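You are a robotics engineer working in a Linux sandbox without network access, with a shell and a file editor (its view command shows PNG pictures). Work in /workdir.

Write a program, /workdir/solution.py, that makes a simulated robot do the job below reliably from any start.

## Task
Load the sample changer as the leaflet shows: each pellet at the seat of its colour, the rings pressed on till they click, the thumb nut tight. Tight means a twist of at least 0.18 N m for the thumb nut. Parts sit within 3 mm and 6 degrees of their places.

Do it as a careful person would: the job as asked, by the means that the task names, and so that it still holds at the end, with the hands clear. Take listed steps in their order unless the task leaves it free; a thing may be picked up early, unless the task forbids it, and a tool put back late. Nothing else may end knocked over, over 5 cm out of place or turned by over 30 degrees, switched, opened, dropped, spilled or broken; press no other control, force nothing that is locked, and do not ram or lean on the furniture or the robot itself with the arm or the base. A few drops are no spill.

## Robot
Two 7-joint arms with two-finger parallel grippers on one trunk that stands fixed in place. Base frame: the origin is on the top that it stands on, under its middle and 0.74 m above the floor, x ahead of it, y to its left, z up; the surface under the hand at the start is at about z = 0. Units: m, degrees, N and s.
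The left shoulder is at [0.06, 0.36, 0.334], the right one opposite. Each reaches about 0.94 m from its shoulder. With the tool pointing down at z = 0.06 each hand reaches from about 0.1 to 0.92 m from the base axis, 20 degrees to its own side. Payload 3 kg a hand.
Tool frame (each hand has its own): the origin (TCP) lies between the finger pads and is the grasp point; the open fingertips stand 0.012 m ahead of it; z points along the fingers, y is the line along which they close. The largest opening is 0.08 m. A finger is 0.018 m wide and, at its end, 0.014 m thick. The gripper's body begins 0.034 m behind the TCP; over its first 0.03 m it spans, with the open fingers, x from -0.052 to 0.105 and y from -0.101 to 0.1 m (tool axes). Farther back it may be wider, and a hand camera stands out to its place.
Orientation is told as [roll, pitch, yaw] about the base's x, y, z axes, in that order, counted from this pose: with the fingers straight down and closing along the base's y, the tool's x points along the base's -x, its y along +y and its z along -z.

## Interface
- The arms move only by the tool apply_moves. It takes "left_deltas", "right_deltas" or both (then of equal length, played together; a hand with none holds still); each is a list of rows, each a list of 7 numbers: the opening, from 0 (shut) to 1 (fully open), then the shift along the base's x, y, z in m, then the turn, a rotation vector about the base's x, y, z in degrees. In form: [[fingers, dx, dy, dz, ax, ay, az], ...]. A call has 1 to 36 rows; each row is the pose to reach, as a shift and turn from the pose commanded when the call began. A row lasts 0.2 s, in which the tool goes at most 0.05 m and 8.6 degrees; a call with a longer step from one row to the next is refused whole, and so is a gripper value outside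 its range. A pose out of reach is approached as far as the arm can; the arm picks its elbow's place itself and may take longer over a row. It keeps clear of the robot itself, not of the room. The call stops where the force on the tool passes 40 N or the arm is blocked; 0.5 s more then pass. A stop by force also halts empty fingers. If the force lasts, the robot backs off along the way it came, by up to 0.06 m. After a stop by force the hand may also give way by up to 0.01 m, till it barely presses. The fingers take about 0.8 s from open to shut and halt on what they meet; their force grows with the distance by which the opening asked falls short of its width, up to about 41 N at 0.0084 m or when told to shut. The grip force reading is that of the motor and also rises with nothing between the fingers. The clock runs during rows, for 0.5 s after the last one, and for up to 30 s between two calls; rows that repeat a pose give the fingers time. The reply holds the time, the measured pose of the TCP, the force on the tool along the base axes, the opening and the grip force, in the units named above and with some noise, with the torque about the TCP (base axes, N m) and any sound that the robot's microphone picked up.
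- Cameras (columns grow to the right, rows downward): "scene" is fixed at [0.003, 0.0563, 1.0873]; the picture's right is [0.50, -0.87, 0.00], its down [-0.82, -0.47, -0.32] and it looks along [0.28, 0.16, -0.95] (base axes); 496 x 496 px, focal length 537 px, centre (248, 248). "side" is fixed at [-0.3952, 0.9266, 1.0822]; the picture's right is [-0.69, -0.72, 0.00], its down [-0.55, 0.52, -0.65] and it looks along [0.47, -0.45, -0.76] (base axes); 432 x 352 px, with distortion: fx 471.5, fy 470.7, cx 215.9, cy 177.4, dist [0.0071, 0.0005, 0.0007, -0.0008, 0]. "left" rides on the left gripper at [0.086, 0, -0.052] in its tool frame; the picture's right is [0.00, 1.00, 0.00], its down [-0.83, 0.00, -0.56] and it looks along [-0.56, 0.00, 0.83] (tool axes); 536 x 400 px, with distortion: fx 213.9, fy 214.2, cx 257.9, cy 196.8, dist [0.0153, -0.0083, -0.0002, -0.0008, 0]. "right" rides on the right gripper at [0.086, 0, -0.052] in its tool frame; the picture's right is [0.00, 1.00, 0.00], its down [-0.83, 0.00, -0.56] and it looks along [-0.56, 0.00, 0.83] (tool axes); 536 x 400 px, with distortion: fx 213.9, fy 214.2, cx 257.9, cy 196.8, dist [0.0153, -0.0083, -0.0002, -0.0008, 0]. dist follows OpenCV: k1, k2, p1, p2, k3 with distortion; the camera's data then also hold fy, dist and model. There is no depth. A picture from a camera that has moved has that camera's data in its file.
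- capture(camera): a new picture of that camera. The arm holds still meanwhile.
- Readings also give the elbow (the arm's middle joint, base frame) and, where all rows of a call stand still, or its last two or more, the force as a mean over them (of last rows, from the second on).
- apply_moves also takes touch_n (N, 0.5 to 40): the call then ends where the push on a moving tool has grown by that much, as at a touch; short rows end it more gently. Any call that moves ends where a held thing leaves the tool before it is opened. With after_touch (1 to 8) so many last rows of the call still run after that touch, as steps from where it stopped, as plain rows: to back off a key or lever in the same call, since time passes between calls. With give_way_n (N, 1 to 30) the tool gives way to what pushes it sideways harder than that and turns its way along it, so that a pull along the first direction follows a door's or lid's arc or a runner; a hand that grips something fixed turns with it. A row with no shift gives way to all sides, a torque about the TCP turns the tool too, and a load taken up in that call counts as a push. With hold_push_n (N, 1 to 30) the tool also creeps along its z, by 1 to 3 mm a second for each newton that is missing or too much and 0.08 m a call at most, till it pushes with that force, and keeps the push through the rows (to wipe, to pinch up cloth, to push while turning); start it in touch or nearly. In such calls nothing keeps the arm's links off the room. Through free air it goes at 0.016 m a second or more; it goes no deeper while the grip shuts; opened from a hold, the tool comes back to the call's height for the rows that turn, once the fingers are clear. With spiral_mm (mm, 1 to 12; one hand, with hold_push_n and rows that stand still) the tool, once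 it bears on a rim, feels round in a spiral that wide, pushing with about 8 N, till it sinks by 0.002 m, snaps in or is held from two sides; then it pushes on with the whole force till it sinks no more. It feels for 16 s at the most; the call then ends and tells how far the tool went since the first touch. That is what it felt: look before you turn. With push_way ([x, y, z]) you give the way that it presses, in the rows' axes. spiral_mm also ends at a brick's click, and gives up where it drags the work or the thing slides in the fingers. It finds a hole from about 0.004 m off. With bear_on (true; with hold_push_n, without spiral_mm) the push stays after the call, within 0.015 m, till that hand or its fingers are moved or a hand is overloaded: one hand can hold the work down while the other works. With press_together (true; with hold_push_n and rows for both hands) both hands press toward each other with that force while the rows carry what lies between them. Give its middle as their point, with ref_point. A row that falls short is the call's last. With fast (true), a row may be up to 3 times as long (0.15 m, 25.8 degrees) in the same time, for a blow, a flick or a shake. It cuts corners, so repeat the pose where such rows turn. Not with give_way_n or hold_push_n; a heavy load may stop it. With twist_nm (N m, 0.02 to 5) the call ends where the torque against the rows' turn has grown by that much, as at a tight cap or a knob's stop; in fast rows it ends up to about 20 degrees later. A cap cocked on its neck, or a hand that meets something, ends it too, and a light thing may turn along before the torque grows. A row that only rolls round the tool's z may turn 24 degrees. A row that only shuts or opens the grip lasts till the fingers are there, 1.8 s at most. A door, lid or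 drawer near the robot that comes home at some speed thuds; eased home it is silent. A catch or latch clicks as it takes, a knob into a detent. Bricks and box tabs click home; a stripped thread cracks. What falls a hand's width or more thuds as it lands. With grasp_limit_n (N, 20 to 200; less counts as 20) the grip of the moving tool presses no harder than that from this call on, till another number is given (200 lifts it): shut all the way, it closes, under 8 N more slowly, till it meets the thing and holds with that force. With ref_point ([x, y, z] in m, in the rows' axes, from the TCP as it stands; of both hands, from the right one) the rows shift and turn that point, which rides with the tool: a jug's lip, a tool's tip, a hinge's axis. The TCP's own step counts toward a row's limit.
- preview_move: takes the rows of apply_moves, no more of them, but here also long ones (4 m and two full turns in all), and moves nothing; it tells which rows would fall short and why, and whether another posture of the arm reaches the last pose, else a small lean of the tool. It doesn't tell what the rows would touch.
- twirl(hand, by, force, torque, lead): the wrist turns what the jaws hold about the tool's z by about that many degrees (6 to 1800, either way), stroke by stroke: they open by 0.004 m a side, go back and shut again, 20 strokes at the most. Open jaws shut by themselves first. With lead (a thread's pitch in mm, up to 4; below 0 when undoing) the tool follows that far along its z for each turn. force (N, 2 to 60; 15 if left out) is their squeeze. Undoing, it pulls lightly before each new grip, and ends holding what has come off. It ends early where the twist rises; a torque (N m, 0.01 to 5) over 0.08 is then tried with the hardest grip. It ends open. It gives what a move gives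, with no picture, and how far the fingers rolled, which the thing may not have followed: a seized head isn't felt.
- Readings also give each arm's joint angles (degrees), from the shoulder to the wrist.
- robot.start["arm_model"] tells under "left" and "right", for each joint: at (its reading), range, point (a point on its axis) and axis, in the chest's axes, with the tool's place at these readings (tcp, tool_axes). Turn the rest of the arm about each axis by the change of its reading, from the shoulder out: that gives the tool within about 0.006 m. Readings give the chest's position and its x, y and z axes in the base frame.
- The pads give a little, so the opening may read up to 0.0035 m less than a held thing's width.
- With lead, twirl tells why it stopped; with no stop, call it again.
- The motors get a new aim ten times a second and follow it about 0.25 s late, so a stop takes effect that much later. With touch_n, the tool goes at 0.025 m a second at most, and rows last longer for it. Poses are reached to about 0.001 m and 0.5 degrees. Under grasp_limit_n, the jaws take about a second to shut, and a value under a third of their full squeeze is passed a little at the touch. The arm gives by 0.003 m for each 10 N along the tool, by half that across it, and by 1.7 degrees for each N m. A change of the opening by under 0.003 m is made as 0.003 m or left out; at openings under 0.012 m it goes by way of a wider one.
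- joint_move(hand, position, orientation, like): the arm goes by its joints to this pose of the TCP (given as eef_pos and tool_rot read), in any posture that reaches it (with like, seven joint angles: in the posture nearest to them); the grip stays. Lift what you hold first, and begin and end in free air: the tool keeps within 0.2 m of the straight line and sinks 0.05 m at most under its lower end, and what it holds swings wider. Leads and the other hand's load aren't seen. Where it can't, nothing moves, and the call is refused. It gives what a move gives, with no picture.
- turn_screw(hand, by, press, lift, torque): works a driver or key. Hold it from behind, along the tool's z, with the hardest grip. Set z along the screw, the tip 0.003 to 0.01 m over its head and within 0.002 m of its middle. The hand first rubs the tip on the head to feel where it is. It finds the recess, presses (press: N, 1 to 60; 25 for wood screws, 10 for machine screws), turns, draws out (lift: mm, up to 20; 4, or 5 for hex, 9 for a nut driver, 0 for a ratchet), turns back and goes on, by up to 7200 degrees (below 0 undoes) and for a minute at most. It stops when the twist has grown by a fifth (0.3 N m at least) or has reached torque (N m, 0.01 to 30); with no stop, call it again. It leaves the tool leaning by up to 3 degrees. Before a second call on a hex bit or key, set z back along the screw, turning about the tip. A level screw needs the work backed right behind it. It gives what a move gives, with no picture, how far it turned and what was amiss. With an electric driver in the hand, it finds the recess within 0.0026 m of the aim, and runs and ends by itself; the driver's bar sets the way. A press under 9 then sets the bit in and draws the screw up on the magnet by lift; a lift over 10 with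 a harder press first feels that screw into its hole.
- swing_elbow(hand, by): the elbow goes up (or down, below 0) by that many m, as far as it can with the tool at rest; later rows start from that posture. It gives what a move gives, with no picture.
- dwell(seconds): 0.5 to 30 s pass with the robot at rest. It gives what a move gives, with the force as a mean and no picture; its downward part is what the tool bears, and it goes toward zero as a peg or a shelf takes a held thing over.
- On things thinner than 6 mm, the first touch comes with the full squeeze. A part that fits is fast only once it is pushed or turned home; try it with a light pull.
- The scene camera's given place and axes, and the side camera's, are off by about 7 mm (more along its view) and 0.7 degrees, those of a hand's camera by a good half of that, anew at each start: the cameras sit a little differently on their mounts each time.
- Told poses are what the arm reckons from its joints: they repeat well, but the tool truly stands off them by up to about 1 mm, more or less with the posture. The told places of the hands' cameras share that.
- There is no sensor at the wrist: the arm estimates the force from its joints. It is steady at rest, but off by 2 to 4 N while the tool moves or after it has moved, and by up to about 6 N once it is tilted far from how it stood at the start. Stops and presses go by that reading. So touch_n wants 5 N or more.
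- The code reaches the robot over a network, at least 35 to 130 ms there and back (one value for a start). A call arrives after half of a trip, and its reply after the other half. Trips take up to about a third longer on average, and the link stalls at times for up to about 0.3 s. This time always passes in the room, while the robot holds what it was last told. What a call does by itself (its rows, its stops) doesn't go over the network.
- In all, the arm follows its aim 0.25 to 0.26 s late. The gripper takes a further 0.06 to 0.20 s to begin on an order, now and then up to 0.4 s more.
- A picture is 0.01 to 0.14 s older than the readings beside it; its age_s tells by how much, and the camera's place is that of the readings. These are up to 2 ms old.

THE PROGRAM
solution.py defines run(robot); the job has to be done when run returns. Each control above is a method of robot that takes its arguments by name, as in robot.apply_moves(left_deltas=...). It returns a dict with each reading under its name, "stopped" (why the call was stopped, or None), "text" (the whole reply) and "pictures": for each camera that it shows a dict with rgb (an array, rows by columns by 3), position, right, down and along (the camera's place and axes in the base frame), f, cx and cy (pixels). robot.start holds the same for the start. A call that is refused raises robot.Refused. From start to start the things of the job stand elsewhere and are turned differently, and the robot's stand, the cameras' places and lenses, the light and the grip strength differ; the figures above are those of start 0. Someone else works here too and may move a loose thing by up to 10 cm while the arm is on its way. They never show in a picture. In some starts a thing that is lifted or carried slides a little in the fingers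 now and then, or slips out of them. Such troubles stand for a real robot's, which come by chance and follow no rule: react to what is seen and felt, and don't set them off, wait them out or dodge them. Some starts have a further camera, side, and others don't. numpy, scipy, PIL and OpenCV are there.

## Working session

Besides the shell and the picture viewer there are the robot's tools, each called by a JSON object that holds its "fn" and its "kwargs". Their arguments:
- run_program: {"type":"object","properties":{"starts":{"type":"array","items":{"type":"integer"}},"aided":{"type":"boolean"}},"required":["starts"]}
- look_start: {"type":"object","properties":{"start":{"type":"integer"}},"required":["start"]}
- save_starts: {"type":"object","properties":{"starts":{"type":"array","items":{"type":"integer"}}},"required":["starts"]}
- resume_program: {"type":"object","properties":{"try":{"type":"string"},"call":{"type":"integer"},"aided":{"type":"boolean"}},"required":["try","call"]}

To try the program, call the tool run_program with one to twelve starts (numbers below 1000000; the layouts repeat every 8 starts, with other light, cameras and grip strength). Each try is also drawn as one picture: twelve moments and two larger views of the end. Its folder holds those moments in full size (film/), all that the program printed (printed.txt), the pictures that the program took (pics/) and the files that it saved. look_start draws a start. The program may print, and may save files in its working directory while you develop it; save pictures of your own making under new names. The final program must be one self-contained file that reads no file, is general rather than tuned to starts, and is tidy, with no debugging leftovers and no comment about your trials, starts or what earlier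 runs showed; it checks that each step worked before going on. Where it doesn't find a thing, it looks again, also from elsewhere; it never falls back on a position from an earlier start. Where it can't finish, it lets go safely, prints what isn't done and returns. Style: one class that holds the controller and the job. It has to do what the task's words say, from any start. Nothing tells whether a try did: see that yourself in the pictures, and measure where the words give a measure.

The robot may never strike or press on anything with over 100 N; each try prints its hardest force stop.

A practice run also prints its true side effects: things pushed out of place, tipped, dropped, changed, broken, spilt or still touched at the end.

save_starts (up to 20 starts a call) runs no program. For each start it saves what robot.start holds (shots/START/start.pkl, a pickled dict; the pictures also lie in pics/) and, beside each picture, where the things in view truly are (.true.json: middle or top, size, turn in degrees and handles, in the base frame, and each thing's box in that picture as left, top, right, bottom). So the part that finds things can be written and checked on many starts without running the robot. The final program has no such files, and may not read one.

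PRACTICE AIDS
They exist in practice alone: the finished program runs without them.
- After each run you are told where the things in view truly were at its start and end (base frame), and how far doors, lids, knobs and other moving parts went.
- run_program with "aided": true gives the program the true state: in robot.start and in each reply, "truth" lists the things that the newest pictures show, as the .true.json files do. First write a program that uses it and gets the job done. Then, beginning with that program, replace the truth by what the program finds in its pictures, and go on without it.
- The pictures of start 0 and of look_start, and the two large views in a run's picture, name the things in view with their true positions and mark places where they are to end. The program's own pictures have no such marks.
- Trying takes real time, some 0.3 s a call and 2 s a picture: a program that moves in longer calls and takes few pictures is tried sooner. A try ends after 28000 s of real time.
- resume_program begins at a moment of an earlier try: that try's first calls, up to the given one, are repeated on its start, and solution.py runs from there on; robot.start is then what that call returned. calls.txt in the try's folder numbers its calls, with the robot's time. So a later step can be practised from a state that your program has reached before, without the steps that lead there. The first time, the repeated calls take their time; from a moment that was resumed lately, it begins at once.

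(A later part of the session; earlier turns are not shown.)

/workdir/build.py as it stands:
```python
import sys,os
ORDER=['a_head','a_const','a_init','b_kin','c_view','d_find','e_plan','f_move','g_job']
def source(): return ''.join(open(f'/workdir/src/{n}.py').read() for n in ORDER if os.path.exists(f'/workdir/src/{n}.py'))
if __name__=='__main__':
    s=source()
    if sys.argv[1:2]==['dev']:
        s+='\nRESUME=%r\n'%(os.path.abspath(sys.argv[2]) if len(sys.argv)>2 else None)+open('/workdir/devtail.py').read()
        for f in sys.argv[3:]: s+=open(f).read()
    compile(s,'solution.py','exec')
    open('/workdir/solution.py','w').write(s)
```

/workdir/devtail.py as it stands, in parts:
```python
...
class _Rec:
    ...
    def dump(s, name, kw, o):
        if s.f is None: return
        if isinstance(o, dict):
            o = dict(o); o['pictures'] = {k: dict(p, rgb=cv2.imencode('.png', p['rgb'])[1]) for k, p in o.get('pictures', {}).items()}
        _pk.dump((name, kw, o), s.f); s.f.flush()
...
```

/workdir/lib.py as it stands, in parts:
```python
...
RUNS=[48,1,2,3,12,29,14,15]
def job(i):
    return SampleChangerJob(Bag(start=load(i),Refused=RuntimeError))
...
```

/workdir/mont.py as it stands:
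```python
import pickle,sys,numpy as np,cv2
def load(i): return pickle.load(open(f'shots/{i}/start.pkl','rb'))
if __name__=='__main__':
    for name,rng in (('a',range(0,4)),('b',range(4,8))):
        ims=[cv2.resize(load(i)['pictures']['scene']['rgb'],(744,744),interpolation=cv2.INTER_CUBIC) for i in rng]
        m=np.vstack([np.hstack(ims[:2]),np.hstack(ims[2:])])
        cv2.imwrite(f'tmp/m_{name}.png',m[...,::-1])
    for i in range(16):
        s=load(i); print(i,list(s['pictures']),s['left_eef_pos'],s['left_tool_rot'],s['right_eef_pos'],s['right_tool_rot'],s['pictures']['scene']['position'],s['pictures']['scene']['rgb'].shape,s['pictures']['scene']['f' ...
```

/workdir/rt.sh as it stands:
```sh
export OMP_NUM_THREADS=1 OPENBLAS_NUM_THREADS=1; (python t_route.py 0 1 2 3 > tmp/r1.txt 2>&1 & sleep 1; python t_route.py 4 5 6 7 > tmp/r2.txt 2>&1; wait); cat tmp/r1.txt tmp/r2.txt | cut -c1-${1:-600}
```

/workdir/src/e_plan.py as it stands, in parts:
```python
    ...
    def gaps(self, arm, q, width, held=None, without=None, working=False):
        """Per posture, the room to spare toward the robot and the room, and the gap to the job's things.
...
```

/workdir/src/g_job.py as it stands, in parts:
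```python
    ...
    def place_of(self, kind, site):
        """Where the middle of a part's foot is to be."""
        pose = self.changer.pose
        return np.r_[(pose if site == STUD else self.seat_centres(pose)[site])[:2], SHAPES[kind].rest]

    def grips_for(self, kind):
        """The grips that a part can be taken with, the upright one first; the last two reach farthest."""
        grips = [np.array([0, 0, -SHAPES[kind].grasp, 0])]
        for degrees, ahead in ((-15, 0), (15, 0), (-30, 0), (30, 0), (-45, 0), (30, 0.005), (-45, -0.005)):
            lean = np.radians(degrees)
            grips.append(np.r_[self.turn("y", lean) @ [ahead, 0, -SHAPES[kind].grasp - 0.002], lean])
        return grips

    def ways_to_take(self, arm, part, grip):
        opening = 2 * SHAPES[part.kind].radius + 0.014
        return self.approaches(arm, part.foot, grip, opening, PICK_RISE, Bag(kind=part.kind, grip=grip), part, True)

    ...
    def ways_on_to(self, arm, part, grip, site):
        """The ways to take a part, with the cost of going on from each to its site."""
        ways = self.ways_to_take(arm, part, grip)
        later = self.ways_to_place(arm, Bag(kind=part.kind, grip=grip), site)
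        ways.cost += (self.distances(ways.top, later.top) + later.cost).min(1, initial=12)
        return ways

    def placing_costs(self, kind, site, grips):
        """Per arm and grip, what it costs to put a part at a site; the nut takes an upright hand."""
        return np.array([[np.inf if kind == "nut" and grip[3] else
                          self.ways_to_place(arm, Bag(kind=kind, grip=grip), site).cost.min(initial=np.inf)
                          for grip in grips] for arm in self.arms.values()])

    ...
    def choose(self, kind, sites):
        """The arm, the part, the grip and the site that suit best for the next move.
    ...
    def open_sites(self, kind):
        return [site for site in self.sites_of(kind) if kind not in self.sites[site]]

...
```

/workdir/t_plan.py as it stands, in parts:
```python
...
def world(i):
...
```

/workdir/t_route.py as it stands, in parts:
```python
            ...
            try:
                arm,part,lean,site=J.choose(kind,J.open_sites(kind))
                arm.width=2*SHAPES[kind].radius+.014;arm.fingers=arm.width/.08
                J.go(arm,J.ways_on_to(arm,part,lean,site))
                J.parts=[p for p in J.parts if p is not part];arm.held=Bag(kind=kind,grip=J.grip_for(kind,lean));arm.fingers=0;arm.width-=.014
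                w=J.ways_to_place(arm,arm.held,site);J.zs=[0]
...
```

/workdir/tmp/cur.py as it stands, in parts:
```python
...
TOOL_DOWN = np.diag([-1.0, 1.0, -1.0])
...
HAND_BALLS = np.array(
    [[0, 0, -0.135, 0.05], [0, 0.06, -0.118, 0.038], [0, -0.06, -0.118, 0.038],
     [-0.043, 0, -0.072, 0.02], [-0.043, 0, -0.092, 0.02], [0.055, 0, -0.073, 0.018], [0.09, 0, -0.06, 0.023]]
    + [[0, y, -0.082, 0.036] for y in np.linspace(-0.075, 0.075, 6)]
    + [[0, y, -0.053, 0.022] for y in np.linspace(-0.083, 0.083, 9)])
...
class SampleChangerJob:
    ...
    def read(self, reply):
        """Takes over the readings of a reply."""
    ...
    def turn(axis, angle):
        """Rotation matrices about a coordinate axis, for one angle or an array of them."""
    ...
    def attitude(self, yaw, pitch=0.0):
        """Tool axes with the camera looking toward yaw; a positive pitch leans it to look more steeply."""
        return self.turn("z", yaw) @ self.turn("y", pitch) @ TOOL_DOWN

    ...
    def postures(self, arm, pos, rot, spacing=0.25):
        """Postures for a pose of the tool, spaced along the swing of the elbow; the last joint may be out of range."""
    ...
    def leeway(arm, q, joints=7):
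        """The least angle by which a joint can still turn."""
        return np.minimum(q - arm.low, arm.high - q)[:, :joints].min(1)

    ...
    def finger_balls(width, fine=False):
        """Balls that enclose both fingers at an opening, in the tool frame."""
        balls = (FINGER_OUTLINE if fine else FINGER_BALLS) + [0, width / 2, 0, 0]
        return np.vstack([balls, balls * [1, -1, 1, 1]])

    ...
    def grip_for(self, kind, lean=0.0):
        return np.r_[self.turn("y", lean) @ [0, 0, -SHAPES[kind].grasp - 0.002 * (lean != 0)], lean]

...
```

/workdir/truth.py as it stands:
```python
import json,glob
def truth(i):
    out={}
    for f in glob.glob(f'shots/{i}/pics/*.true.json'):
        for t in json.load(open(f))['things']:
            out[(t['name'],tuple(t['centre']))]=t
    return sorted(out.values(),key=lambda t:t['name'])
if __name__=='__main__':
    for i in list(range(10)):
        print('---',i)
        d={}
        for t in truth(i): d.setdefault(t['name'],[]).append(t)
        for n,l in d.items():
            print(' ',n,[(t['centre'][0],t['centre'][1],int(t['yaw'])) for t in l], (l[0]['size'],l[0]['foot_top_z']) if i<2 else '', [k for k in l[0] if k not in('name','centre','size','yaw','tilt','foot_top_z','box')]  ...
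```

```bash
cd /workdir; python - <<'E'
s=open('t_route.py').read()
s=s.replace("arm,part,lean,site=J.choose(kind,J.open_sites(kind))","arm,part,grip,site=J.choose(kind,J.open_sites(kind));lean=grip[3]")
s=s.replace("J.ways_on_to(arm,part,lean,site)","J.ways_on_to(arm,part,grip,site)").replace("grip=J.grip_for(kind,lean)","grip=grip")
open('t_route.py','w').write(s)
E
python build.py; time bash rt.sh 700
```

```text
L0 44s len 80 cuL:8 z9 2s | cuL:5 z9 1s | cuL+15:9 z14 4s | cuL-45:9 z14 3s | cuL+30:8 z10 2s | peR:8 z11 2s | peL:11 z35 2s | peL:8 z11 1s | peL-15:3 z11 3s | peR+15:11 z14 3s | riR:3 z10 2s | riR:5 z13 1s | riR+15:4 z11 4s | riR-45:6 z13 3s | riR+15:12 z62 4s | spR:3 z15 1s | coR:3 z14 1s | nuR:9f z14 2s
L1 50s len 90 cuL:10 z44 2s | cuL:5 z14 2s | cuL+15:5 z10 5s | cuL+15:6 z10 4s | cuL-45:15ff z45 9s | peL:5 z11 2s | peL:4 z11 2s | peL:4 z11 2s | peL:9f z12 2s | peL:8f z13 2s | riR:7 z16 2s | riR:8f z12 2s | riR:9 z10 1s | riR:3 z12 1s | riR-15:8 z11 4s | spL:15 z46 1s | coR:7f z22 2s | nuR:10f z18 2s
L2 45s len 70 cuR:4 z9 2s | cuL:8 z15 3s | cuL:3 z9 2s | cuL:10 z14 2s | cuL:3 z9 1s | peL:6 z11 3s | peL:4 z17 2s | peL:4 z11 2s | peL:8f z15 2s | peL:10 z11 1s | riR:8 z10 2s | riR:6 z10 2s | riR:4 z10 1s | riR-30:17f z39 9s | riR+30:5 z15 5s | spR:4 z15 1s | coR:5 z15 1s | nuR:10 z14 1s
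L3 49s len 70 cuL:6 z9 3s | cuL:6 z16 2s | cuL:5 z9 2s | cuL:7 z15 2s | cuR:10 z10 1s | peL:7 z45 3s | peL:2 z11 2s | peL:7 z18 2s | peL:6 z17 2s | peL:8 z11 1s | riR:9 z10 2s | riR:4 z14 2s | riR+30:6 z16 4s | riR-15:9 z17 5s | riR-45:17ff z47 10s | spR:4 z15 1s | coR:5 z15 1s | nuR-45:2 z0 2sRELAY
L4 47s len 66 cuL:6 z40 3s | cuL:5 z11 2s | cuL:3 z9 2s | cuL:6 z13 1s | cuL:3 z9 1s | peL:7 z11 3s | peL:2 z11 2s | peL:2 z11 2s | peL:10 z14 2s | peL:10 z11 1s | riR:9 z10 2s | riR:5 z14 2s | riR-30:15ff z45 9s | riR+15:5 z11 4s | riR+15:6 z13 4s | spR:2 z15 1s | coR:5 z15 1s | nuR:12 z14 3s
L5 55s len 78 cuL:9f z52 3s | cuL+30:6 z10 5s | cuL+15:3 z10 4s | cuL-15:11f z14 6s | cuL-45:13ffff z47 14s | peL:4 z11 2s | peL:7 z40 2s | peL:4 z11 1s | peL:10 z16 2s | peL:11 z13 2s | riR:5 z27 2s | riR:5 z17 2s | riR:4 z10 1s | riR:8 z10 1s | riR:3 z14 1s | spL:11 z15 1s | coR:7 z20 1s | nuR:4 z18 1s
L6 51s len 89 cuL:7 z16 3s | cuL:6 z12 2s | cuL:9 z10 2s | cuL:5 z15 1s | cuR-15:9 z10 4s | peR:3 z11 2s | peR:6 z34 2s | peL:9 z17 2s | peL:8 z11 2s | peL:8f z11 1s | riR:12 z27 2s | riR:5 z12 1s | riR-15:6 z45 5s | !!ring no hand can get at the ring None | riR-45:21ffff z37 11s | spR:7 z44 1s | coR:5 z14 1s | nuR:10ff z36 3s
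L7 43s len 75 cuR:5 z9 2s | cuL:7 z31 2s | cuL:5 z16 2s | cuL:7 z16 1s | cuL:6 z13 1s | peL:3 z11 2s | peL:5 z18 2s | peL:4 z11 2s | peL:6 z16 2s | peL:8 z11 1s | riR:8 z10 2s | riR:12 z14 3s | riR+30:11 z17 5s | riR-45:4 z11 5s | riR+30:7 z17 4s | spR:4 z15 1s | coR:4 z15 1s | nuR:9f z14 2s
real	3m17.624s
user	6m18.119s
sys	0m2.524s
```

```bash
cd /workdir; cat > t10.py <<'E'
from t_plan import *
i=[r for r in RUNS if r%8==6][0]
J=world(i)
print(J.changer.pose, [ (a.name,a.shoulder) for a in J.arms.values()])
for p in J.parts: print(p.kind,p.colour,p.foot.round(3))
for k in ('cup','pellet'):
    for s in range(5): J.sites[s].append(k)
J.parts=[p for p in J.parts if p.kind not in('cup','pellet')]
for p in J.parts:
    if p.kind=='ring':
        print(p.foot.round(3),[ [ '%.1f'%J.ways_to_take(a,p,g).cost.min(initial=99) for g in J.grips_for('ring')] for a in J.arms.values()])
for s in range(5):
    print(s,J.place_of('ring',s).round(3),J.placing_costs('ring',s,J.grips_for('ring')).round(1).tolist())
E
python t10.py
```

```text
[0.2937 0.2512 1.178  0.    ] [('left', array([0.0602, 0.36  , 0.3339])), ('right', array([ 0.0602, -0.36  ,  0.3339]))]
pellet blue [0.533 0.243 0.006]
cover x [ 0.238 -0.098  0.   ]
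pellet green [0.487 0.208 0.006]
pellet purple [0.567 0.289 0.006]
pellet red [0.647 0.37  0.006]
cup x [0.464 0.345 0.   ]
cup x [0.388 0.384 0.   ]
cup x [0.315 0.51  0.   ]
cup x [0.409 0.556 0.   ]
cup x [0.503 0.668 0.   ]
ring x [0.182 0.334 0.   ]
ring x [0.113 0.196 0.   ]
ring x [0.123 0.099 0.   ]
spacer x [0.214 0.13  0.   ]
pellet yellow [0.613 0.324 0.006]
ring x [-0.079  0.088  0.   ]
ring x [0.031 0.134 0.   ]
nut x [-0.003 -0.108  0.   ]
[0.182 0.334 0.   ] [['99.0', '99.0', '99.0', '99.0', '99.0', '99.0', '99.0', '99.0'], ['99.0', '99.0', '99.0', '99.0', '99.0', '99.0', '99.0', '99.0']]
[0.113 0.196 0.   ] [['99.0', '5.8', '1.4', '2.7', '99.0', '1.1', '9.5', '1.3'], ['0.7', '3.9', '0.2', '0.5', '4.4', '0.5', '3.3', '0.9']]
[0.123 0.099 0.   ] [['2.2', '1.4', '1.4', '0.7', '2.2', '0.2', '2.1', '0.2'], ['0.7', '0.3', '0.1', '0.2', '1.5', '0.3', '1.6', '0.4']]
[-0.079  0.088  0.   ] [['99.0', '99.0', '3.3', '2.6', '3.1', '0.7', '2.9', '0.6'], ['99.0', '99.0', '4.4', '3.5', '4.4', '0.5', '3.9', '0.4']]
[0.031 0.134 0.   ] [['5.5', '3.1', '5.1', '99.0', '99.0', '99.0', '99.0', '10.5'], ['99.0', '1.4', '1.4', '99.0', '99.0', '99.0', '99.0', '99.0']]
0 [0.317 0.308 0.044] [[2.2, 1.3, 1.3, 0.1, 0.1, 0.0, 0.1, 0.0], [0.0, 0.0, 0.0, 0.1, 0.1, 0.3, 0.1, 0.2]]
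1 [0.247 0.291 0.044] [[inf, 2.0, 2.0, 1.8, 3.5, 2.3, 4.3, 1.3], [0.2, 0.4, 0.1, 0.2, 2.4, inf, 2.0, inf]]
2 [0.242 0.219 0.044] [[2.9, 1.6, 1.6, 1.2, 1.2, 0.1, 1.1, 0.1], [0.1, 0.0, 0.0, 0.1, 0.1, 0.3, 0.1, 0.4]]
3 [0.308 0.192 0.044] [[1.6, 0.5, 0.5, 0.0, 0.0, 0.1, 0.0, 0.1], [0.0, 0.0, 0.0, 0.0, 0.1, 0.2, 0.1, 0.1]]
4 [0.355 0.246 0.044] [[1.3, 0.2, 0.2, 0.0, 0.0, 0.0, 0.0, 0.0], [0.0, 0.0, 0.0, 0.1, 0.1, 0.2, 0.1, 0.2]]
```

{"fn": "look_start", "kwargs": {"start": 6}}

```text
time: 0.0
left_eef_pos: [0.3906, 0.5463, 0.2541]
left_tool_rot: [0.0, 0.0, 0.0]
left_ft_force: [0.0, 0.0, 0.0]
left_torque: [0.0, 0.0, 0.0]
left_gripper_width: 0.08
left_grasp_force: 0.0
left_joint angles: [-29.7, -23.2, 0.3, 155.3, 0.1, 48.0, -29.5]
left_elbow: [0.018, 0.336, 0.6571]
right_eef_pos: [0.535, 0.0893, 0.2839]
right_tool_rot: [0.0, 0.0, 0.0]
right_ft_force: [0.0, 0.0, 0.0]
right_torque: [0.0, 0.0, 0.0]
right_gripper_width: 0.08
right_grasp_force: 0.1
right_joint angles: [38.7, 20.7, 5.4, 97.7, -2.2, 61.6, 44.8]
right_elbow: [0.2019, -0.2363, 0.6012]
chest position: [0.0001, 0.0001, 0.3341]
chest axes: [[1.0, 0.0, 0.0], [0.0, 1.0, 0.0], [0.0, 0.0, 1.0]]
pictures: runs/018_start6/pics/000_scene.png, runs/018_start6/pics/000_right.png, runs/018_start6/pics/000_left.png, runs/018_start6/pics/000_side.png
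```

```bash
cd /workdir; python - <<'E'
import cv2,numpy as np
a=cv2.imread('runs/018_start6/pics/000_scene.png');b=cv2.imread('runs/018_start6/pics/000_side.png')
print(a.shape,b.shape)
h=900
r=lambda x:cv2.resize(x,(int(x.shape[1]*h/x.shape[0]),h),interpolation=cv2.INTER_CUBIC)
cv2.imwrite('tmp/a.png',np.hstack([r(a),r(b)]))
E
ls runs | tail -30
```

```text
(496, 496, 3) (352, 432, 3)
002_start1
003_start0
004_start2
005_start2
006_start2
009_start1
009_start12
009_start14
009_start15
009_start2
009_start29
009_start3
009_start48
010_start0
011_start2
012_start2
013_start2
014_start4
014_start5
015_start10
015_start11
015_start6
015_start7
015_start8
015_start9
016_start2
017_start2
018_start6
```

View /workdir/tmp/a.png

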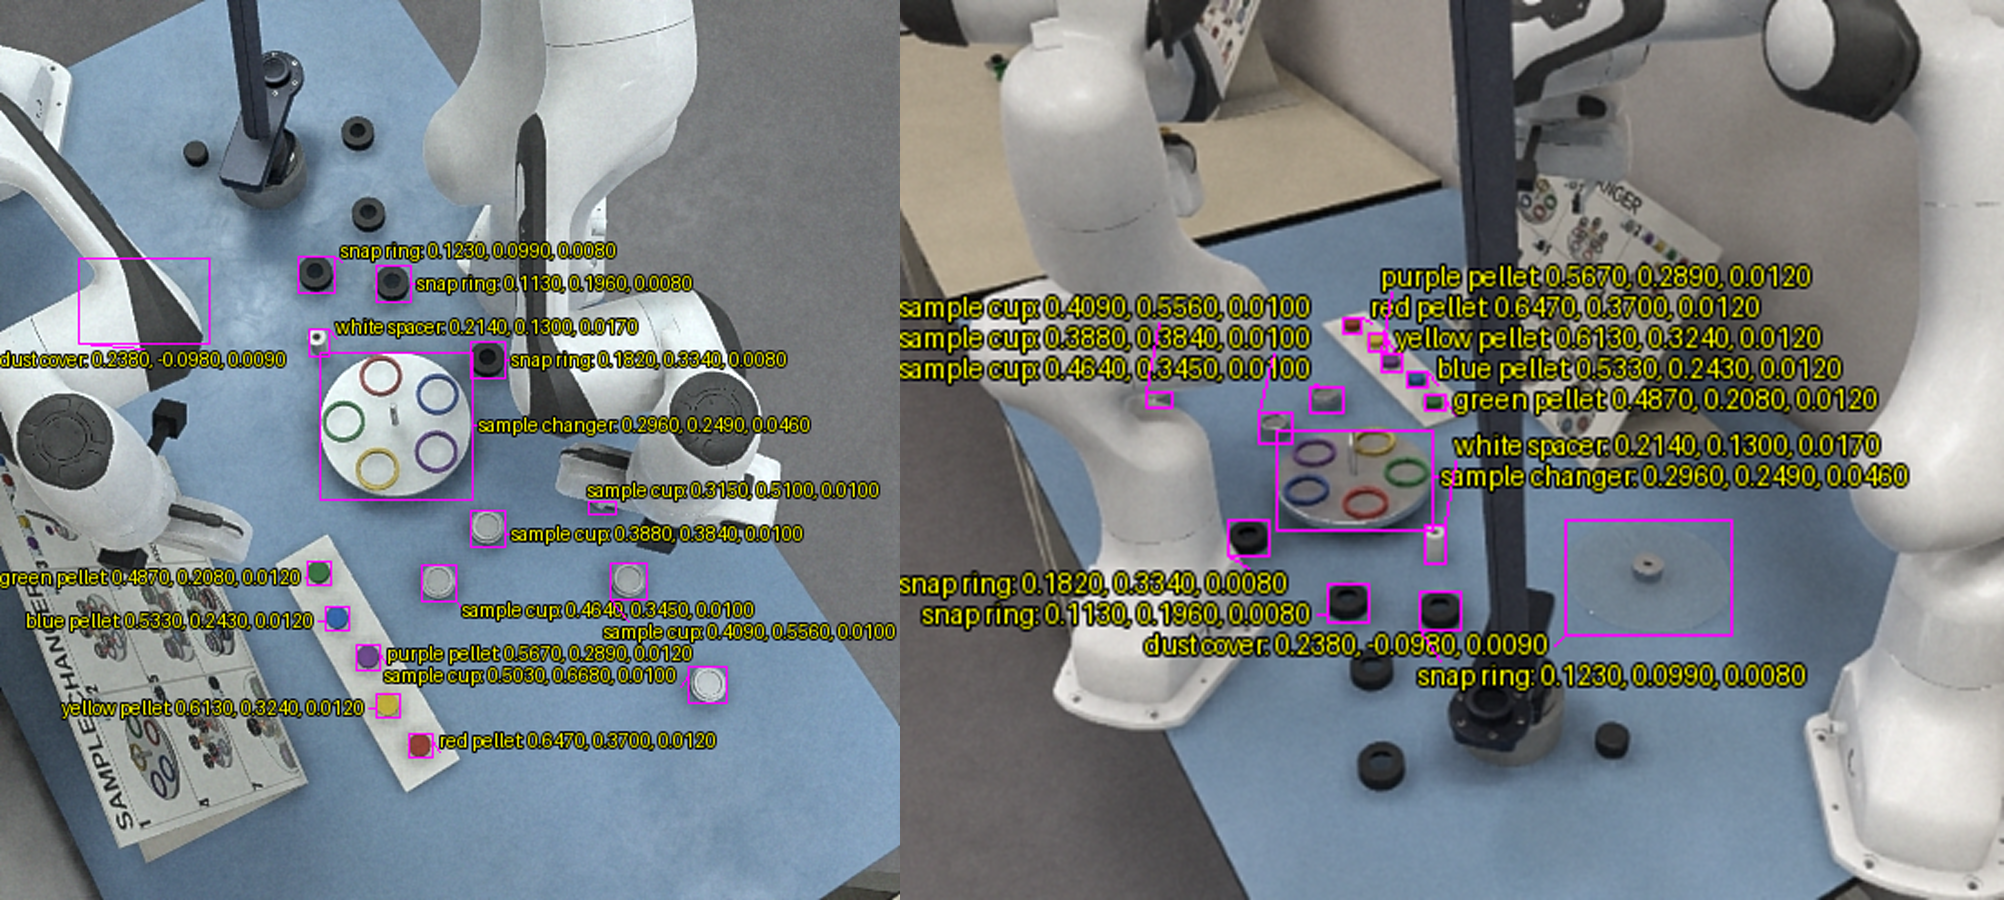

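```bash
cd /workdir; cat probe_guard.py; ls runs/017_start2 runs/016_start2; cut -c1-220 runs/017_start2/printed.txt | head -70
```

```text
def run(robot):
    import pickle,time
    J=SampleChangerJob(robot)
    pictures = robot.start["pictures"]
    views = [J.make_view(name, picture) for name, picture in pictures.items()]
    J.find_wall(views)
    L,R=J.arms['left'],J.arms['right']
    def to(arm,pos,yaw,mid=True):
        q=J.postures(arm,np.array(pos),J.attitude(np.radians(yaw)));q=J.rolled(arm,q)
        c=J.strain(arm,q)+abs(q[:,6]-(arm.low[6]+arm.high[6])/2)
        print('travel',J.travel(arm,q,c),arm.pos,np.degrees(arm.q))
    rng=np.random.default_rng(2);out=[]
    H=np.vstack([HAND_BALLS,J.finger_balls(.056)])
    def probe(arm,tag,B,centre,margin,phis,n):
        k=0
        while k<n:
            phi=np.radians(rng.uniform(*phis));z=rng.choice([0.018,0.018,0.018,0.05,0.065,0.1])
            lean=np.radians(rng.choice([0,0,-15,15,-30,30,-45,-45]))
            d=np.array([np.cos(phi),np.sin(phi),0])
            face=rng.uniform(-np.pi,np.pi) if rng.random()<.4 else rng.normal(0,.45)+(np.pi if lean>=0 else 0)
            yaw=phi+face
            rot=J.attitude(yaw,-lean)
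            if (H[:,:3]@rot[2]+z-H[:,3]).min()<-0.003: continue
            rs=np.arange(.3,.02,-.002)
            gap=np.array([(cdist(centre+d*r+z*UP+H[:,:3]@rot.T,B[:,:3])-B[:,3]-H[:,3:]).min() for r in rs])
            r=rs[np.argmax(gap<margin)]
            rv=Rotation.from_matrix(rot@arm.rot.T).as_rotvec(degrees=True)
            if np.linalg.norm(rv)>160: continue
            a=centre+d*(r+.022)+z*UP;b=centre+d*(r-.026)+z*UP
            rows=[[0.7,*(a+0.05*UP+d*.07-arm.pos),*rv],[0.7,*(a-arm.pos),*rv],[0.7,*(b-arm.pos),*rv]]
            try: o=robot.preview_move(**{arm.name+'_deltas':np.array(rows).tolist()})
            except robot.Refused as e: o={'text':'REF '+str(e)}
            out.append((tag,a,b,rot,o['text'],L.q.copy(),R.q.copy(),lean));k+=1
    low=L.foot[L.foot[:,2]<.15];c=np.array([.06,.36,0])
    to(L,[0.55,0.5,0.45],0)
    to(R,[0.3,0.1,0.33],0)
    probe(R,'ofoot',low,c,.04,(-85,-5),450)
    to(R,[0.28,-0.1,0.33],0)
    probe(R,'stand',STAND_BALLS,np.zeros(3),.008,(-120,40),250)
    to(R,[0.4,-0.4,0.4],0)
    to(L,[0.4,0.36,0.3],0)
    probe(L,'foot',low,c,.04,(-70,70),250)
    pickle.dump(out,open('/workdir/tmp/guard2.pkl','wb'))
runs/016_start2:
calls.txt
film
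film.png
pics
printed.txt
solution.py

runs/017_start2:
calls.txt
film
film.png
pics
printed.txt
solution.py
travel True [0.5507 0.4999 0.4501] [-19.1  -9.6   2.9 112.    0.5  77.4 -46.3]
travel True [0.2999 0.1003 0.3297] [ 53.2  -4.8   9.2 124.6   0.7  60.  -46.5]
travel True [ 0.2799 -0.0999  0.33  ] [ 48.9 -37.7   0.9 154.3   0.5  63.4 -46.8]
travel False [ 0.3683 -0.3223  0.4168] [ 55.  -59.1 -33.3 145.6 -28.1  87.3 -42.7]
travel True [0.3994 0.3602 0.2998] [  0.4 -36.1  -0.5 157.8  -0.3  58.1 -45.8]
```

```bash
cd /workdir; python - <<'E'
import pickle,collections,re
o=pickle.load(open('tmp/guard2.pkl','rb'))
print(len(o))
for x in o[:6]+o[700:704]: print(x[0],x[1].round(3),x[2].round(3),x[4][:420].replace('\n',' | '))
E
ls -t t*.py | head; grep -l guard2 *.py
```

```text
950
ofoot [0.154 0.166 0.018] [0.133 0.209 0.018] right hand would fall short: row 3 (row 3: the arm would meet the robot's body; short by 0.017 m and 0.0 degrees; no clear posture reaches the last pose from here; it does with the tool turned by [15.0, 2.0, 3.0] degrees about the base axes)
ofoot [0.178 0.271 0.065] [0.14  0.3   0.065] right hand would fall short: row 3 (row 3: the arm would meet the other arm; short by 0.048 m and 0.0 degrees; no clear posture reaches the last pose from here)
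ofoot [0.128 0.226 0.018] [0.106 0.269 0.018] right hand would fall short: row 3 (row 3: the arm would meet the robot's body; short by 0.026 m and 0.0 degrees; no clear posture reaches the last pose from here; it does with the tool turned by [14.0, 24.0, 11.0] degrees about the base axes)
ofoot [0.153 0.248 0.065] [0.122 0.285 0.065] right hand would fall short: row 3 (row 3: the arm would meet the other arm; short by 0.048 m and 0.0 degrees; no clear posture reaches the last pose from here)
ofoot [0.258 0.334 0.1  ] [0.211 0.34  0.1  ] right hand would fall short: row 1, 2, 3 (row 1: the arm is stretched; short by 0.041 m and 19.0 degrees; no clear posture reaches the last pose from here)
ofoot [0.165 0.197 0.05 ] [0.139 0.237 0.05 ] right hand would fall short: row 3 (row 3: the arm would meet the robot's body; short by 0.019 m and 0.0 degrees; no clear posture reaches the last pose from here; it does with the tool turned by [11.0, 10.0, 0.0] degrees about the base axes)
foot [0.297 0.339 0.018] [0.249 0.343 0.018] left hand would fall short: row 1, 2, 3 (row 1: joint 4, 7 at its end (1 is at the shoulder); short by 0.075 m and 51.0 degrees; no clear posture reaches the last pose from here; it does with the tool turned by [6.0, 14.0, 0.0] degrees about the base axes)
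foot [0.215 0.299 0.05 ] [0.17  0.317 0.05 ] left hand would fall short: row 3 (row 3: the arm would meet the robot's body; short by 0.015 m and 0.0 degrees; no clear posture reaches the last pose from here; it does with the tool turned by [4.0, 15.0, 0.0] degrees about the base axes)
foot [0.145 0.528 0.018] [0.123 0.485 0.018] left hand would fall short: row 1, 2, 3 (row 1: joint 2, 4 at its end (1 is at the shoulder); short by 0.174 m and 25.0 degrees; no clear posture reaches the last pose from here; it does with the tool turned by [-13.0, -8.0, 0.0] degrees about the base axes)
foot [0.236 0.194 0.018] [0.201 0.227 0.018] left hand would fall short: row 3 (row 3: the arm would meet the robot's body; short by 0.02 m and 0.0 degrees; no clear posture reaches the last pose from here; it does with the tool turned by [10.0, 11.0, 0.0] degrees about the base axes)
t10.py
t_route.py
t9.py
t_takes.py
t1.py
t8.py
t7.py
t6.py
t5.py
t4.py
probe_guard.py
t8.py
```

```bash
cd /workdir; cat > t11.py <<'E'
from lib import *
import re,collections
J=job(2)
o=pickle.load(open('tmp/guard2.pkl','rb'))
H=np.vstack([HAND_BALLS,J.finger_balls(.056)])
L=J.arms['left'];low=L.foot[L.foot[:,2]<.15];c=np.array([.06,.36,0])
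D=[]
for tag,a,b,rot,text,lq,rq,lean in o:
    if tag=='stand':continue
    m=re.search(r"fall short: row 3 \(row 3: the arm would meet the robot's body; short by ([\d.]+) m and ([\d.]+)",text)
    if not m or float(m[2])>0.5: continue
    s=float(m[1])
    if s>0.046: continue
    p=b+(a-b)/np.linalg.norm(a-b)*s
    P=p+H[:,:3]@rot.T
    G=cdist(P,low[:,:3])-low[:,3]-H[:,3:]
    i,j=np.unravel_index(G.argmin(),G.shape)
    D.append((tag,p,rot,i,j,G.min(),P[i,2],np.degrees(np.arctan2(*(P[i]-c)[1::-1]))))
print(len(D))
pickle.dump(D,open('tmp/guardD.pkl','wb'))
by=collections.defaultdict(list)
for d in D: by[d[3]].append(d)
for i in sorted(by):
    print(i,H[i].round(3),len(by[i]),' '.join('%.0f(z%.0f a%.0f)'%(d[5]*1e3,d[6]*1e3,d[7]) for d in sorted(by[i],key=lambda d:d[6])[::max(1,len(by[i])//12)]))
E
python t11.py
```

```text
364
0 [ 0.     0.    -0.135  0.05 ] 5 48(z135 a-64) 58(z145 a-41) 50(z145 a-73) 39(z148 a-41) 35(z148 a-11)
1 [ 0.     0.06  -0.118  0.038] 3 37(z101 a-30) 40(z120 a-43) 31(z132 a-59)
2 [ 0.    -0.06  -0.118  0.038] 8 30(z101 a16) 58(z120 a-51) 40(z132 a-22) 39(z133 a-71) 35(z136 a16) 37(z148 a27) 43(z152 a-76) 53(z167 a48)
3 [-0.043  0.    -0.072  0.02 ] 64 33(z90 a-1) 31(z90 a-47) 29(z90 a-15) 33(z90 a-23) 29(z90 a-52) 35(z99 a-81) 35(z99 a-72) 37(z99 a-50) 37(z99 a-67) 37(z99 a-31) 46(z122 a-19) 43(z131 a-63) 38(z146 a-26)
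6 [ 0.09   0.    -0.06   0.023] 120 36(z78 a-68) 35(z99 a-61) 23(z99 a63) 30(z115 a-24) 36(z115 a-59) 34(z115 a-31) 30(z124 a-19) 26(z124 a41) 30(z124 a-65) 34(z147 a-23) 30(z156 a-22) 20(z171 a-14)
7 [ 0.    -0.075 -0.082  0.036] 48 27(z76 a-29) 28(z89 a-9) 32(z97 a-61) 38(z97 a-38) 35(z97 a-72) 31(z100 a-4) 35(z100 a-52) 34(z100 a-38) 30(z121 a-33) 34(z132 a-35) 28(z136 a-86) 32(z147 a-62)
12 [ 0.     0.075 -0.082  0.036] 28 32(z76 a-34) 31(z89 a-4) 38(z97 a16) 37(z97 a15) 30(z97 a-11) 34(z100 a-49) 32(z100 a1) 33(z100 a-81) 35(z100 a-57) 35(z100 a-46) 34(z132 a-33) 34(z144 a-23) 34(z147 a-63) 36(z158 a-79)
13 [ 0.    -0.083 -0.053  0.022] 18 27(z55 a-105) 23(z55 a-93) 35(z55 a-7) 25(z55 a-98) 37(z55 a-44) 36(z55 a-25) 39(z64 a-2) 20(z64 a-94) 34(z64 a20) 23(z64 a85) 31(z69 a-87) 38(z69 a-23) 41(z102 a-86) 40(z137 a-67) 47(z137 a-45) 39(z146 a-37) 43(z153 a-78) 39(z153 a-46)
21 [ 0.     0.083 -0.053  0.022] 25 38(z55 a-32) 30(z64 a-84) 36(z64 a15) 35(z69 a-96) 20(z69 a-97) 23(z71 a-94) 28(z71 a-93) 35(z87 a-3) 41(z96 a-62) 38(z102 a-22) 44(z146 a-111) 43(z151 a-40) 39(z153 a-57)
22 [0.    0.035 0.002 0.012] 22 39(z16 a-79) 42(z16 a-44) 40(z16 a-67) 41(z16 a-61) 25(z16 a-90) 29(z16 a-95) 28(z17 a-67) 32(z17 a-66) 33(z17 a-56) 31(z17 a-59) 26(z17 a-13) 24(z17 a38) 33(z17 a-38) 37(z48 a-77) 44(z49 a-64) 41(z49 a-4) 36(z49 a27) 47(z64 a-30) 38(z98 a-98) 48(z98 a-25) 51(z99 a-23) 42(z99 a5)
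24 [ 0.     0.048 -0.027  0.017] 1 35(z44 a-96)
25 [ 0.    -0.035  0.002  0.012] 22 37(z16 a-19) 34(z16 a-48) 39(z16 a-27) 27(z16 a-7) 36(z16 a-33) 28(z16 a-41) 34(z16 a6) 39(z16 a-51) 39(z16 a-23) 39(z16 a-48) 34(z16 a-31) 34(z17 a-86) 20(z17 a-96) 40(z48 a-67) 45(z63 a-36) 38(z63 a-90) 48(z98 a-13) 47(z98 a-22) 50(z99 a-71) 38(z99 a-100) 42(z99 a-83) 47(z99 a-83)
```

```bash
cd /workdir; cat > t12.py <<'E'
from lib import *
import collections
J=job(2)
D=pickle.load(open('tmp/guardD.pkl','rb'))
H=np.vstack([HAND_BALLS,J.finger_balls(.056)]);c=np.array([.06,.36,0])
P=np.array([p+H[:,:3]@rot.T-c for tag,p,rot,*_ in D])
grp=np.array([0,1,1,2,2,3,3]+[4]*6+[5]*9+[6,6,7,6,6,7])
def G(x):
    cx,z0,z1=x[:3]
    d=np.sqrt((P[...,0]-cx)**2+P[...,1]**2+(P[...,2]-P[...,2].clip(z0,z1))**2)
    return d-H[:,3]-x[3:][grp]
r=least_squares(lambda x:G(x).min(1)*1e3,np.r_[0,0,.12,[.1]*8],loss='soft_l1',f_scale=2,x_scale=.01)
print(r.x.round(4),np.percentile(r.fun,[0,2,10,25,50,75,90,98,100]).round(1))
g=G(r.x);k=g.argmin(1)
for i in range(len(H)):
    if (k==i).any(): print(i,H[i].round(3),(k==i).sum(),np.percentile(r.fun[k==i],[0,10,50,90,100]).round(1))
a=np.degrees(np.arctan2(P[np.arange(len(P)),k,1],P[np.arange(len(P)),k,0]));z=P[np.arange(len(P)),k,2]
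for lo in range(-110,100,15):
    m=(a>=lo)&(a<lo+15)
    if m.any(): print(lo,m.sum(),np.percentile(r.fun[m],[10,50,90]).round(1),end=' | ')
print()
for lo in np.arange(0,.22,.02):
    m=(z>=lo)&(z<lo+.02)
    if m.any(): print('%.2f'%lo,m.sum(),np.percentile(r.fun[m],[10,50,90]).round(1),end=' | ')
E
python t12.py
```

```text
[-0.0012  0.0011  0.1265  0.1092  0.1033  0.1022  0.097   0.0971  0.1046  0.109   0.1   ] [-14.4 -10.2  -5.8  -2.5   0.2   2.7   5.4   9.5  24. ]
0 [ 0.     0.    -0.135  0.05 ] 7 [-8.3 -7.8  0.   9.3 14.3]
1 [ 0.     0.06  -0.118  0.038] 8 [-12.6 -11.3  -4.8   0.    2.2]
2 [ 0.    -0.06  -0.118  0.038] 18 [-7.9 -2.8  0.9  8.1 19.3]
3 [-0.043  0.    -0.072  0.02 ] 70 [-7.7 -5.9 -0.1  5.6  8.7]
6 [ 0.09   0.    -0.06   0.023] 108 [-14.4  -5.    0.4   5.4  24. ]
7 [ 0.    -0.075 -0.082  0.036] 11 [-6.2 -4.2 -0.8  2.5  3.4]
12 [ 0.     0.075 -0.082  0.036] 10 [-10.2  -5.4   2.3   3.1   4.3]
13 [ 0.    -0.083 -0.053  0.022] 42 [-9.1 -3.8  0.1  3.1  7.5]
21 [ 0.     0.083 -0.053  0.022] 35 [-5.8 -2.6  0.3  4.  11.2]
22 [0.    0.035 0.002 0.012] 28 [-10.9  -7.1  -1.7   6.8  10. ]
25 [ 0.    -0.035  0.002  0.012] 27 [-6.8 -5.7  1.6  4.9  5.8]
-110 5 [-6.1 -1.8 -0.4] | -95 22 [-4.8 -1.2  2.9] | -80 40 [-5.8  0.2  4.9] | -65 54 [-2.6  0.9  5.6] | -50 54 [-4.7  0.7  5.6] | -35 79 [-3.4  0.7  5.6] | -20 47 [-5.8 -0.5  3.9] | -5 25 [-4.9 -2.2  3.6] | 10 12 [-4.2 -0.7  4.1] | 25 11 [-10.   -4.1  -0.9] | 40 7 [-9.7 -6.9  2.8] | 55 4 [-13.2  -9.9  -8.3] | 70 2 [-10.1  -9.7  -9.2] | 
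0.00 26 [-6.8 -0.8  4.9] | 0.04 15 [-2.3  2.1  3.7] | 0.06 49 [-3.8  0.2  5.2] | 0.08 97 [-6.  -0.4  5.5] | 0.10 54 [-4.2  0.5  5. ] | 0.12 76 [-4.8  0.   3.8] | 0.14 42 [-5.9  0.5  5.9] | 0.16 4 [-10.9  -7.6   9.5] | 0.18 1 [2.8 2.8 2.8] | 
```

```bash
cd /workdir; cat > t13.py <<'E'
from t_plan import *
i=[r for r in RUNS if r%8==6][0]
J=world(i)
for k in ('cup','pellet'):
    for s in range(5): J.sites[s].append(k)
part=[p for p in J.parts if p.kind=='ring'][0]
J.parts=[p for p in J.parts if p.kind not in('cup','pellet','ring')]
out=[]
for arm in J.arms.values():
  for deg in list(range(-50,-19,5))+list(range(10,41,3)):
    lean=np.radians(deg)
    for ahead in (0,.005):
      for up in (0.002,0.005):
        grip=np.r_[J.turn("y", lean) @ [ahead*np.sign(deg), 0, -.016 - up], lean]
        Q=[];Y=[]
        for yaw in range(0,360,4):
            tool=J.attitude(np.radians(yaw),-lean)
            pos=part.foot-tool@TOOL_DOWN@grip[:3]
            P=pos+HAND_BALLS[:,:3]@tool.T
            if (np.linalg.norm(P[:,:2]-[.06,.36],axis=1)-HAND_BALLS[:,3]).min()<.08: continue
            q=J.postures(arm,pos,tool,.4)
            q=q[J.leeway(arm,q)>.035];Q+=list(q);Y+=[yaw]*len(q)
        if not Q: continue
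        Q=np.array(Q);sp,gap=J.gaps(arm,Q,.056,None,part,True)
        k=np.minimum(sp,gap).argmax()
        out.append((min(sp[k],gap[k]),arm.name,deg,ahead,up,Y[k],sp[k],gap[k],J.leeway(arm,Q[k:k+1])[0]))
for o in sorted(out,reverse=True)[:25]: print('%.4f %s lean %d ahead %.3f up %.3f yaw %d spare %.4f gap %.4f lee %.2f'%o)
E
time python t13.py
```

```text
-0.0021 right lean 19 ahead 0.005 up 0.005 yaw 196 spare -0.0021 gap -0.0017 lee 0.34
-0.0021 left lean 19 ahead 0.005 up 0.005 yaw 196 spare -0.0021 gap -0.0017 lee 0.18
-0.0034 left lean 19 ahead 0.005 up 0.002 yaw 196 spare -0.0022 gap -0.0034 lee 0.26
-0.0034 right lean 19 ahead 0.005 up 0.002 yaw 196 spare -0.0022 gap -0.0034 lee 0.55
-0.0043 left lean 22 ahead 0.005 up 0.005 yaw 196 spare -0.0004 gap -0.0043 lee 0.05
-0.0043 right lean 22 ahead 0.005 up 0.005 yaw 196 spare -0.0004 gap -0.0043 lee 0.31
-0.0052 right lean 16 ahead 0.005 up 0.005 yaw 200 spare -0.0052 gap -0.0024 lee 0.39
-0.0052 left lean 16 ahead 0.005 up 0.005 yaw 200 spare -0.0052 gap -0.0024 lee 0.04
-0.0052 right lean 22 ahead 0.000 up 0.005 yaw 196 spare -0.0052 gap -0.0003 lee 0.45
-0.0052 left lean 22 ahead 0.000 up 0.005 yaw 196 spare -0.0052 gap -0.0003 lee 0.22
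-0.0052 right lean 16 ahead 0.005 up 0.002 yaw 200 spare -0.0052 gap -0.0044 lee 0.35
-0.0052 left lean 16 ahead 0.005 up 0.002 yaw 200 spare -0.0052 gap -0.0044 lee 0.14
-0.0053 right lean 25 ahead 0.000 up 0.005 yaw 196 spare -0.0053 gap -0.0030 lee 0.13
-0.0053 left lean 25 ahead 0.000 up 0.005 yaw 196 spare -0.0053 gap -0.0030 lee 0.18
-0.0057 left lean 22 ahead 0.000 up 0.002 yaw 196 spare -0.0057 gap -0.0018 lee 0.04
-0.0057 right lean 22 ahead 0.000 up 0.002 yaw 196 spare -0.0057 gap -0.0018 lee 0.51
-0.0057 right lean 25 ahead 0.000 up 0.002 yaw 196 spare -0.0057 gap -0.0045 lee 0.47
-0.0057 left lean 25 ahead 0.000 up 0.002 yaw 196 spare -0.0057 gap -0.0045 lee 0.19
-0.0058 left lean 28 ahead 0.000 up 0.005 yaw 196 spare -0.0054 gap -0.0058 lee 0.15
-0.0058 right lean 28 ahead 0.000 up 0.005 yaw 196 spare -0.0054 gap -0.0058 lee 0.16
-0.0061 right lean 22 ahead 0.005 up 0.002 yaw 196 spare -0.0008 gap -0.0061 lee 0.43
-0.0061 left lean 22 ahead 0.005 up 0.002 yaw 196 spare -0.0008 gap -0.0061 lee 0.04
-0.0064 right lean 19 ahead 0.000 up 0.005 yaw 196 spare -0.0064 gap 0.0024 lee 0.36
-0.0064 left lean 19 ahead 0.000 up 0.005 yaw 196 spare -0.0064 gap 0.0024 lee 0.05
-0.0065 right lean 19 ahead 0.000 up 0.002 yaw 196 spare -0.0065 gap 0.0005 lee 0.40
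real	0m5.834s
user	0m5.991s
sys	0m0.044s
```

```bash
cd /workdir; cat devtail.py; python build.py dev; python -c "import ast;ast.parse(open('solution.py').read())"
```

```text
# ======== development harness ========
import pickle as _pk, time as _tm, traceback as _tb, os as _os
np.set_printoptions(suppress=True, linewidth=250, precision=4)
_LOG = [None]
def _w(*a):
    if _LOG[0]: print(*a, file=_LOG[0], flush=True)
def _f(x, d=0):
    if isinstance(x, Bag):
        if hasattr(x, 'shoulder'): return x.name
        if hasattr(x, 'image'): return 'view%s' % getattr(x, 'n', '')
        if hasattr(x, 'top'): return 'ways(%d,%s)' % (len(x.cost), np.round(x.cost.min(initial=99), 1))
        return '{' + ' '.join('%s=%s' % (k, _f(v)) for k, v in vars(x).items()) + '}'
    if isinstance(x, np.ndarray): return str(np.round(x, 4)).replace('\n', '') if x.size < 11 else 'arr%s' % (x.shape,)
    if isinstance(x, (list, tuple)): return '(' + ', '.join(_f(v) for v in x[:7]) + ')'
    if isinstance(x, (float, np.floating)): return '%.4g' % x
    return str(x)[:200]
class _Rec:
    def __init__(s, robot):
        s.r = robot; s.start = robot.start; s.Refused = robot.Refused; s.n = 0; s.pics = 0
        s.f = open('rec.pkl', 'wb') if type(robot).__name__ != 'Replay' else None
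        s.dump('start', {}, robot.start)
    def dump(s, name, kw, o):
        if s.f is None: return
        if isinstance(o, dict):
            o = dict(o); o['pictures'] = {k: dict(p, rgb=cv2.imencode('.png', p['rgb'])[1]) for k, p in o.get('pictures', {}).items()}
        _pk.dump((name, kw, o), s.f); s.f.flush()
    def __getattr__(s, name):
        def call(**kw):
            s.n += 1; t = _tm.time()
            try: o = getattr(s.r, name)(**kw)
            except s.Refused as e:
                s.dump(name, kw, str(e)); _w('   #%d %s REFUSED %s' % (s.n, name, e)); raise
            s.dump(name, kw, o)
            h = kw.get('hand') or ('left' if 'left_deltas' in kw else 'right' if 'right_deltas' in kw else None)
            if h:
                rows = kw.get(h + '_deltas')
                a = ('n%d g%.2f d%s' % (len(rows), rows[-1][0], np.round(np.array(rows[-1][1:4]) * 1e3, 1)) if rows else
                     'dq%s' % np.round(np.array(o[h + '_joint angles']) - kw['like']).astype(int) if 'like' in kw else '')
                opt = {k: v for k, v in kw.items() if k not in ('hand', h + '_deltas', 'like', 'position', 'orientation')}
                ex = {k: v for k, v in o.items() if not k.startswith(('left_', 'right_', 'chest')) and k not in ('text', 'time', 'pictures', 'stopped', 'truth') and 'allow' not in k}
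                _w('   #%d t%.0f r%.1f %s %s %s %s -> %s %s F%s w%.4f %s %s' % (s.n, o['time'], _tm.time() - t, name[:5], h[0], a, opt or '',
                   np.round(np.array(o[h + '_eef_pos']) * 1e3, 1), np.array(o[h + '_tool_rot']), np.array(o[h + '_ft_force']), o[h + '_gripper_width'], 'STOP ' + str(o['stopped']) if o['stopped'] else '', ex or ''))
            return o
        return call
def _wrap(name, enter=False):
    fn = getattr(SampleChangerJob, name, None)
    if fn is None: return
    def g(self, *a, **k):
        t = _tm.process_time()
        if enter: _w('>', name, _f(a))
        try: r = fn(self, *a, **k)
        except RuntimeError as e:
            _w('!', name, e); raise
        if name == 'look': r.n = self.robot.n; return r
        if name == 'take_stock':
            _w(' =', name, _f(a), a[0].name, {k: sum(p.kind == k for p in self.parts) for k in SHAPES}); return r
        if name == 'survey':
            _w(' = table', _f(self.table), 'leaflet', _f(self.leaflet), 'changer', _f(self.changer))
            for p in self.parts: _w('     ', _f(p))
        if name == 'calibrate': _w('     cal', _f(a[0].calibration))
        if name == 'route' and r is not None: return r
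        if not enter or r is not None: _w(' =', name, '' if enter else _f(a[:2]), '->', _f(r) if name != 'route' else r and len(r), 'cpu%.1f' % (_tm.process_time() - t))
        return r
    setattr(SampleChangerJob, name, g)
for _n in 'survey take place set_aside calibrate_hand tighten press_ring search_changer make_way look_elsewhere'.split(): _wrap(_n, True)
for _n in 'look take_stock choose fit_part fit_changer measure_grip calibrate route inspect'.split(): _wrap(_n)
_choose = SampleChangerJob.choose
def _saving(self, *a):
    if self.robot.f is not None:
        _pk.dump({k: v for k, v in vars(self).items() if k != 'robot'}, open('state%d.pkl' % self.robot.n, 'wb'))
        _w('state', self.robot.n)
    return _choose(self, *a)
SampleChangerJob.choose = _saving
_spot = SampleChangerJob.spot_changer
def _quiet(self, *a, **k):
    f, _LOG[0] = _LOG[0], None
    try: return _spot(self, *a, **k)
    finally: _LOG[0] = f
SampleChangerJob.spot_changer = _quiet
def run(robot):
    _LOG[0] = open('log.txt', 'w'); t = _tm.time()
    rec = _Rec(robot)
    try:
        if RESUME:
            job = SampleChangerJob.__new__(SampleChangerJob); vars(job).update(_pk.load(open(RESUME, 'rb'))); job.robot = rec
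            job.survey = lambda: None
        else:
            job = SampleChangerJob(rec)
        job.run()
    except BaseException:
        _w(_tb.format_exc()); print(_tb.format_exc()[-600:])
    print('calls', rec.n, 'real %.0f cpu %.0f' % (_tm.time() - t, _tm.process_time()))
```

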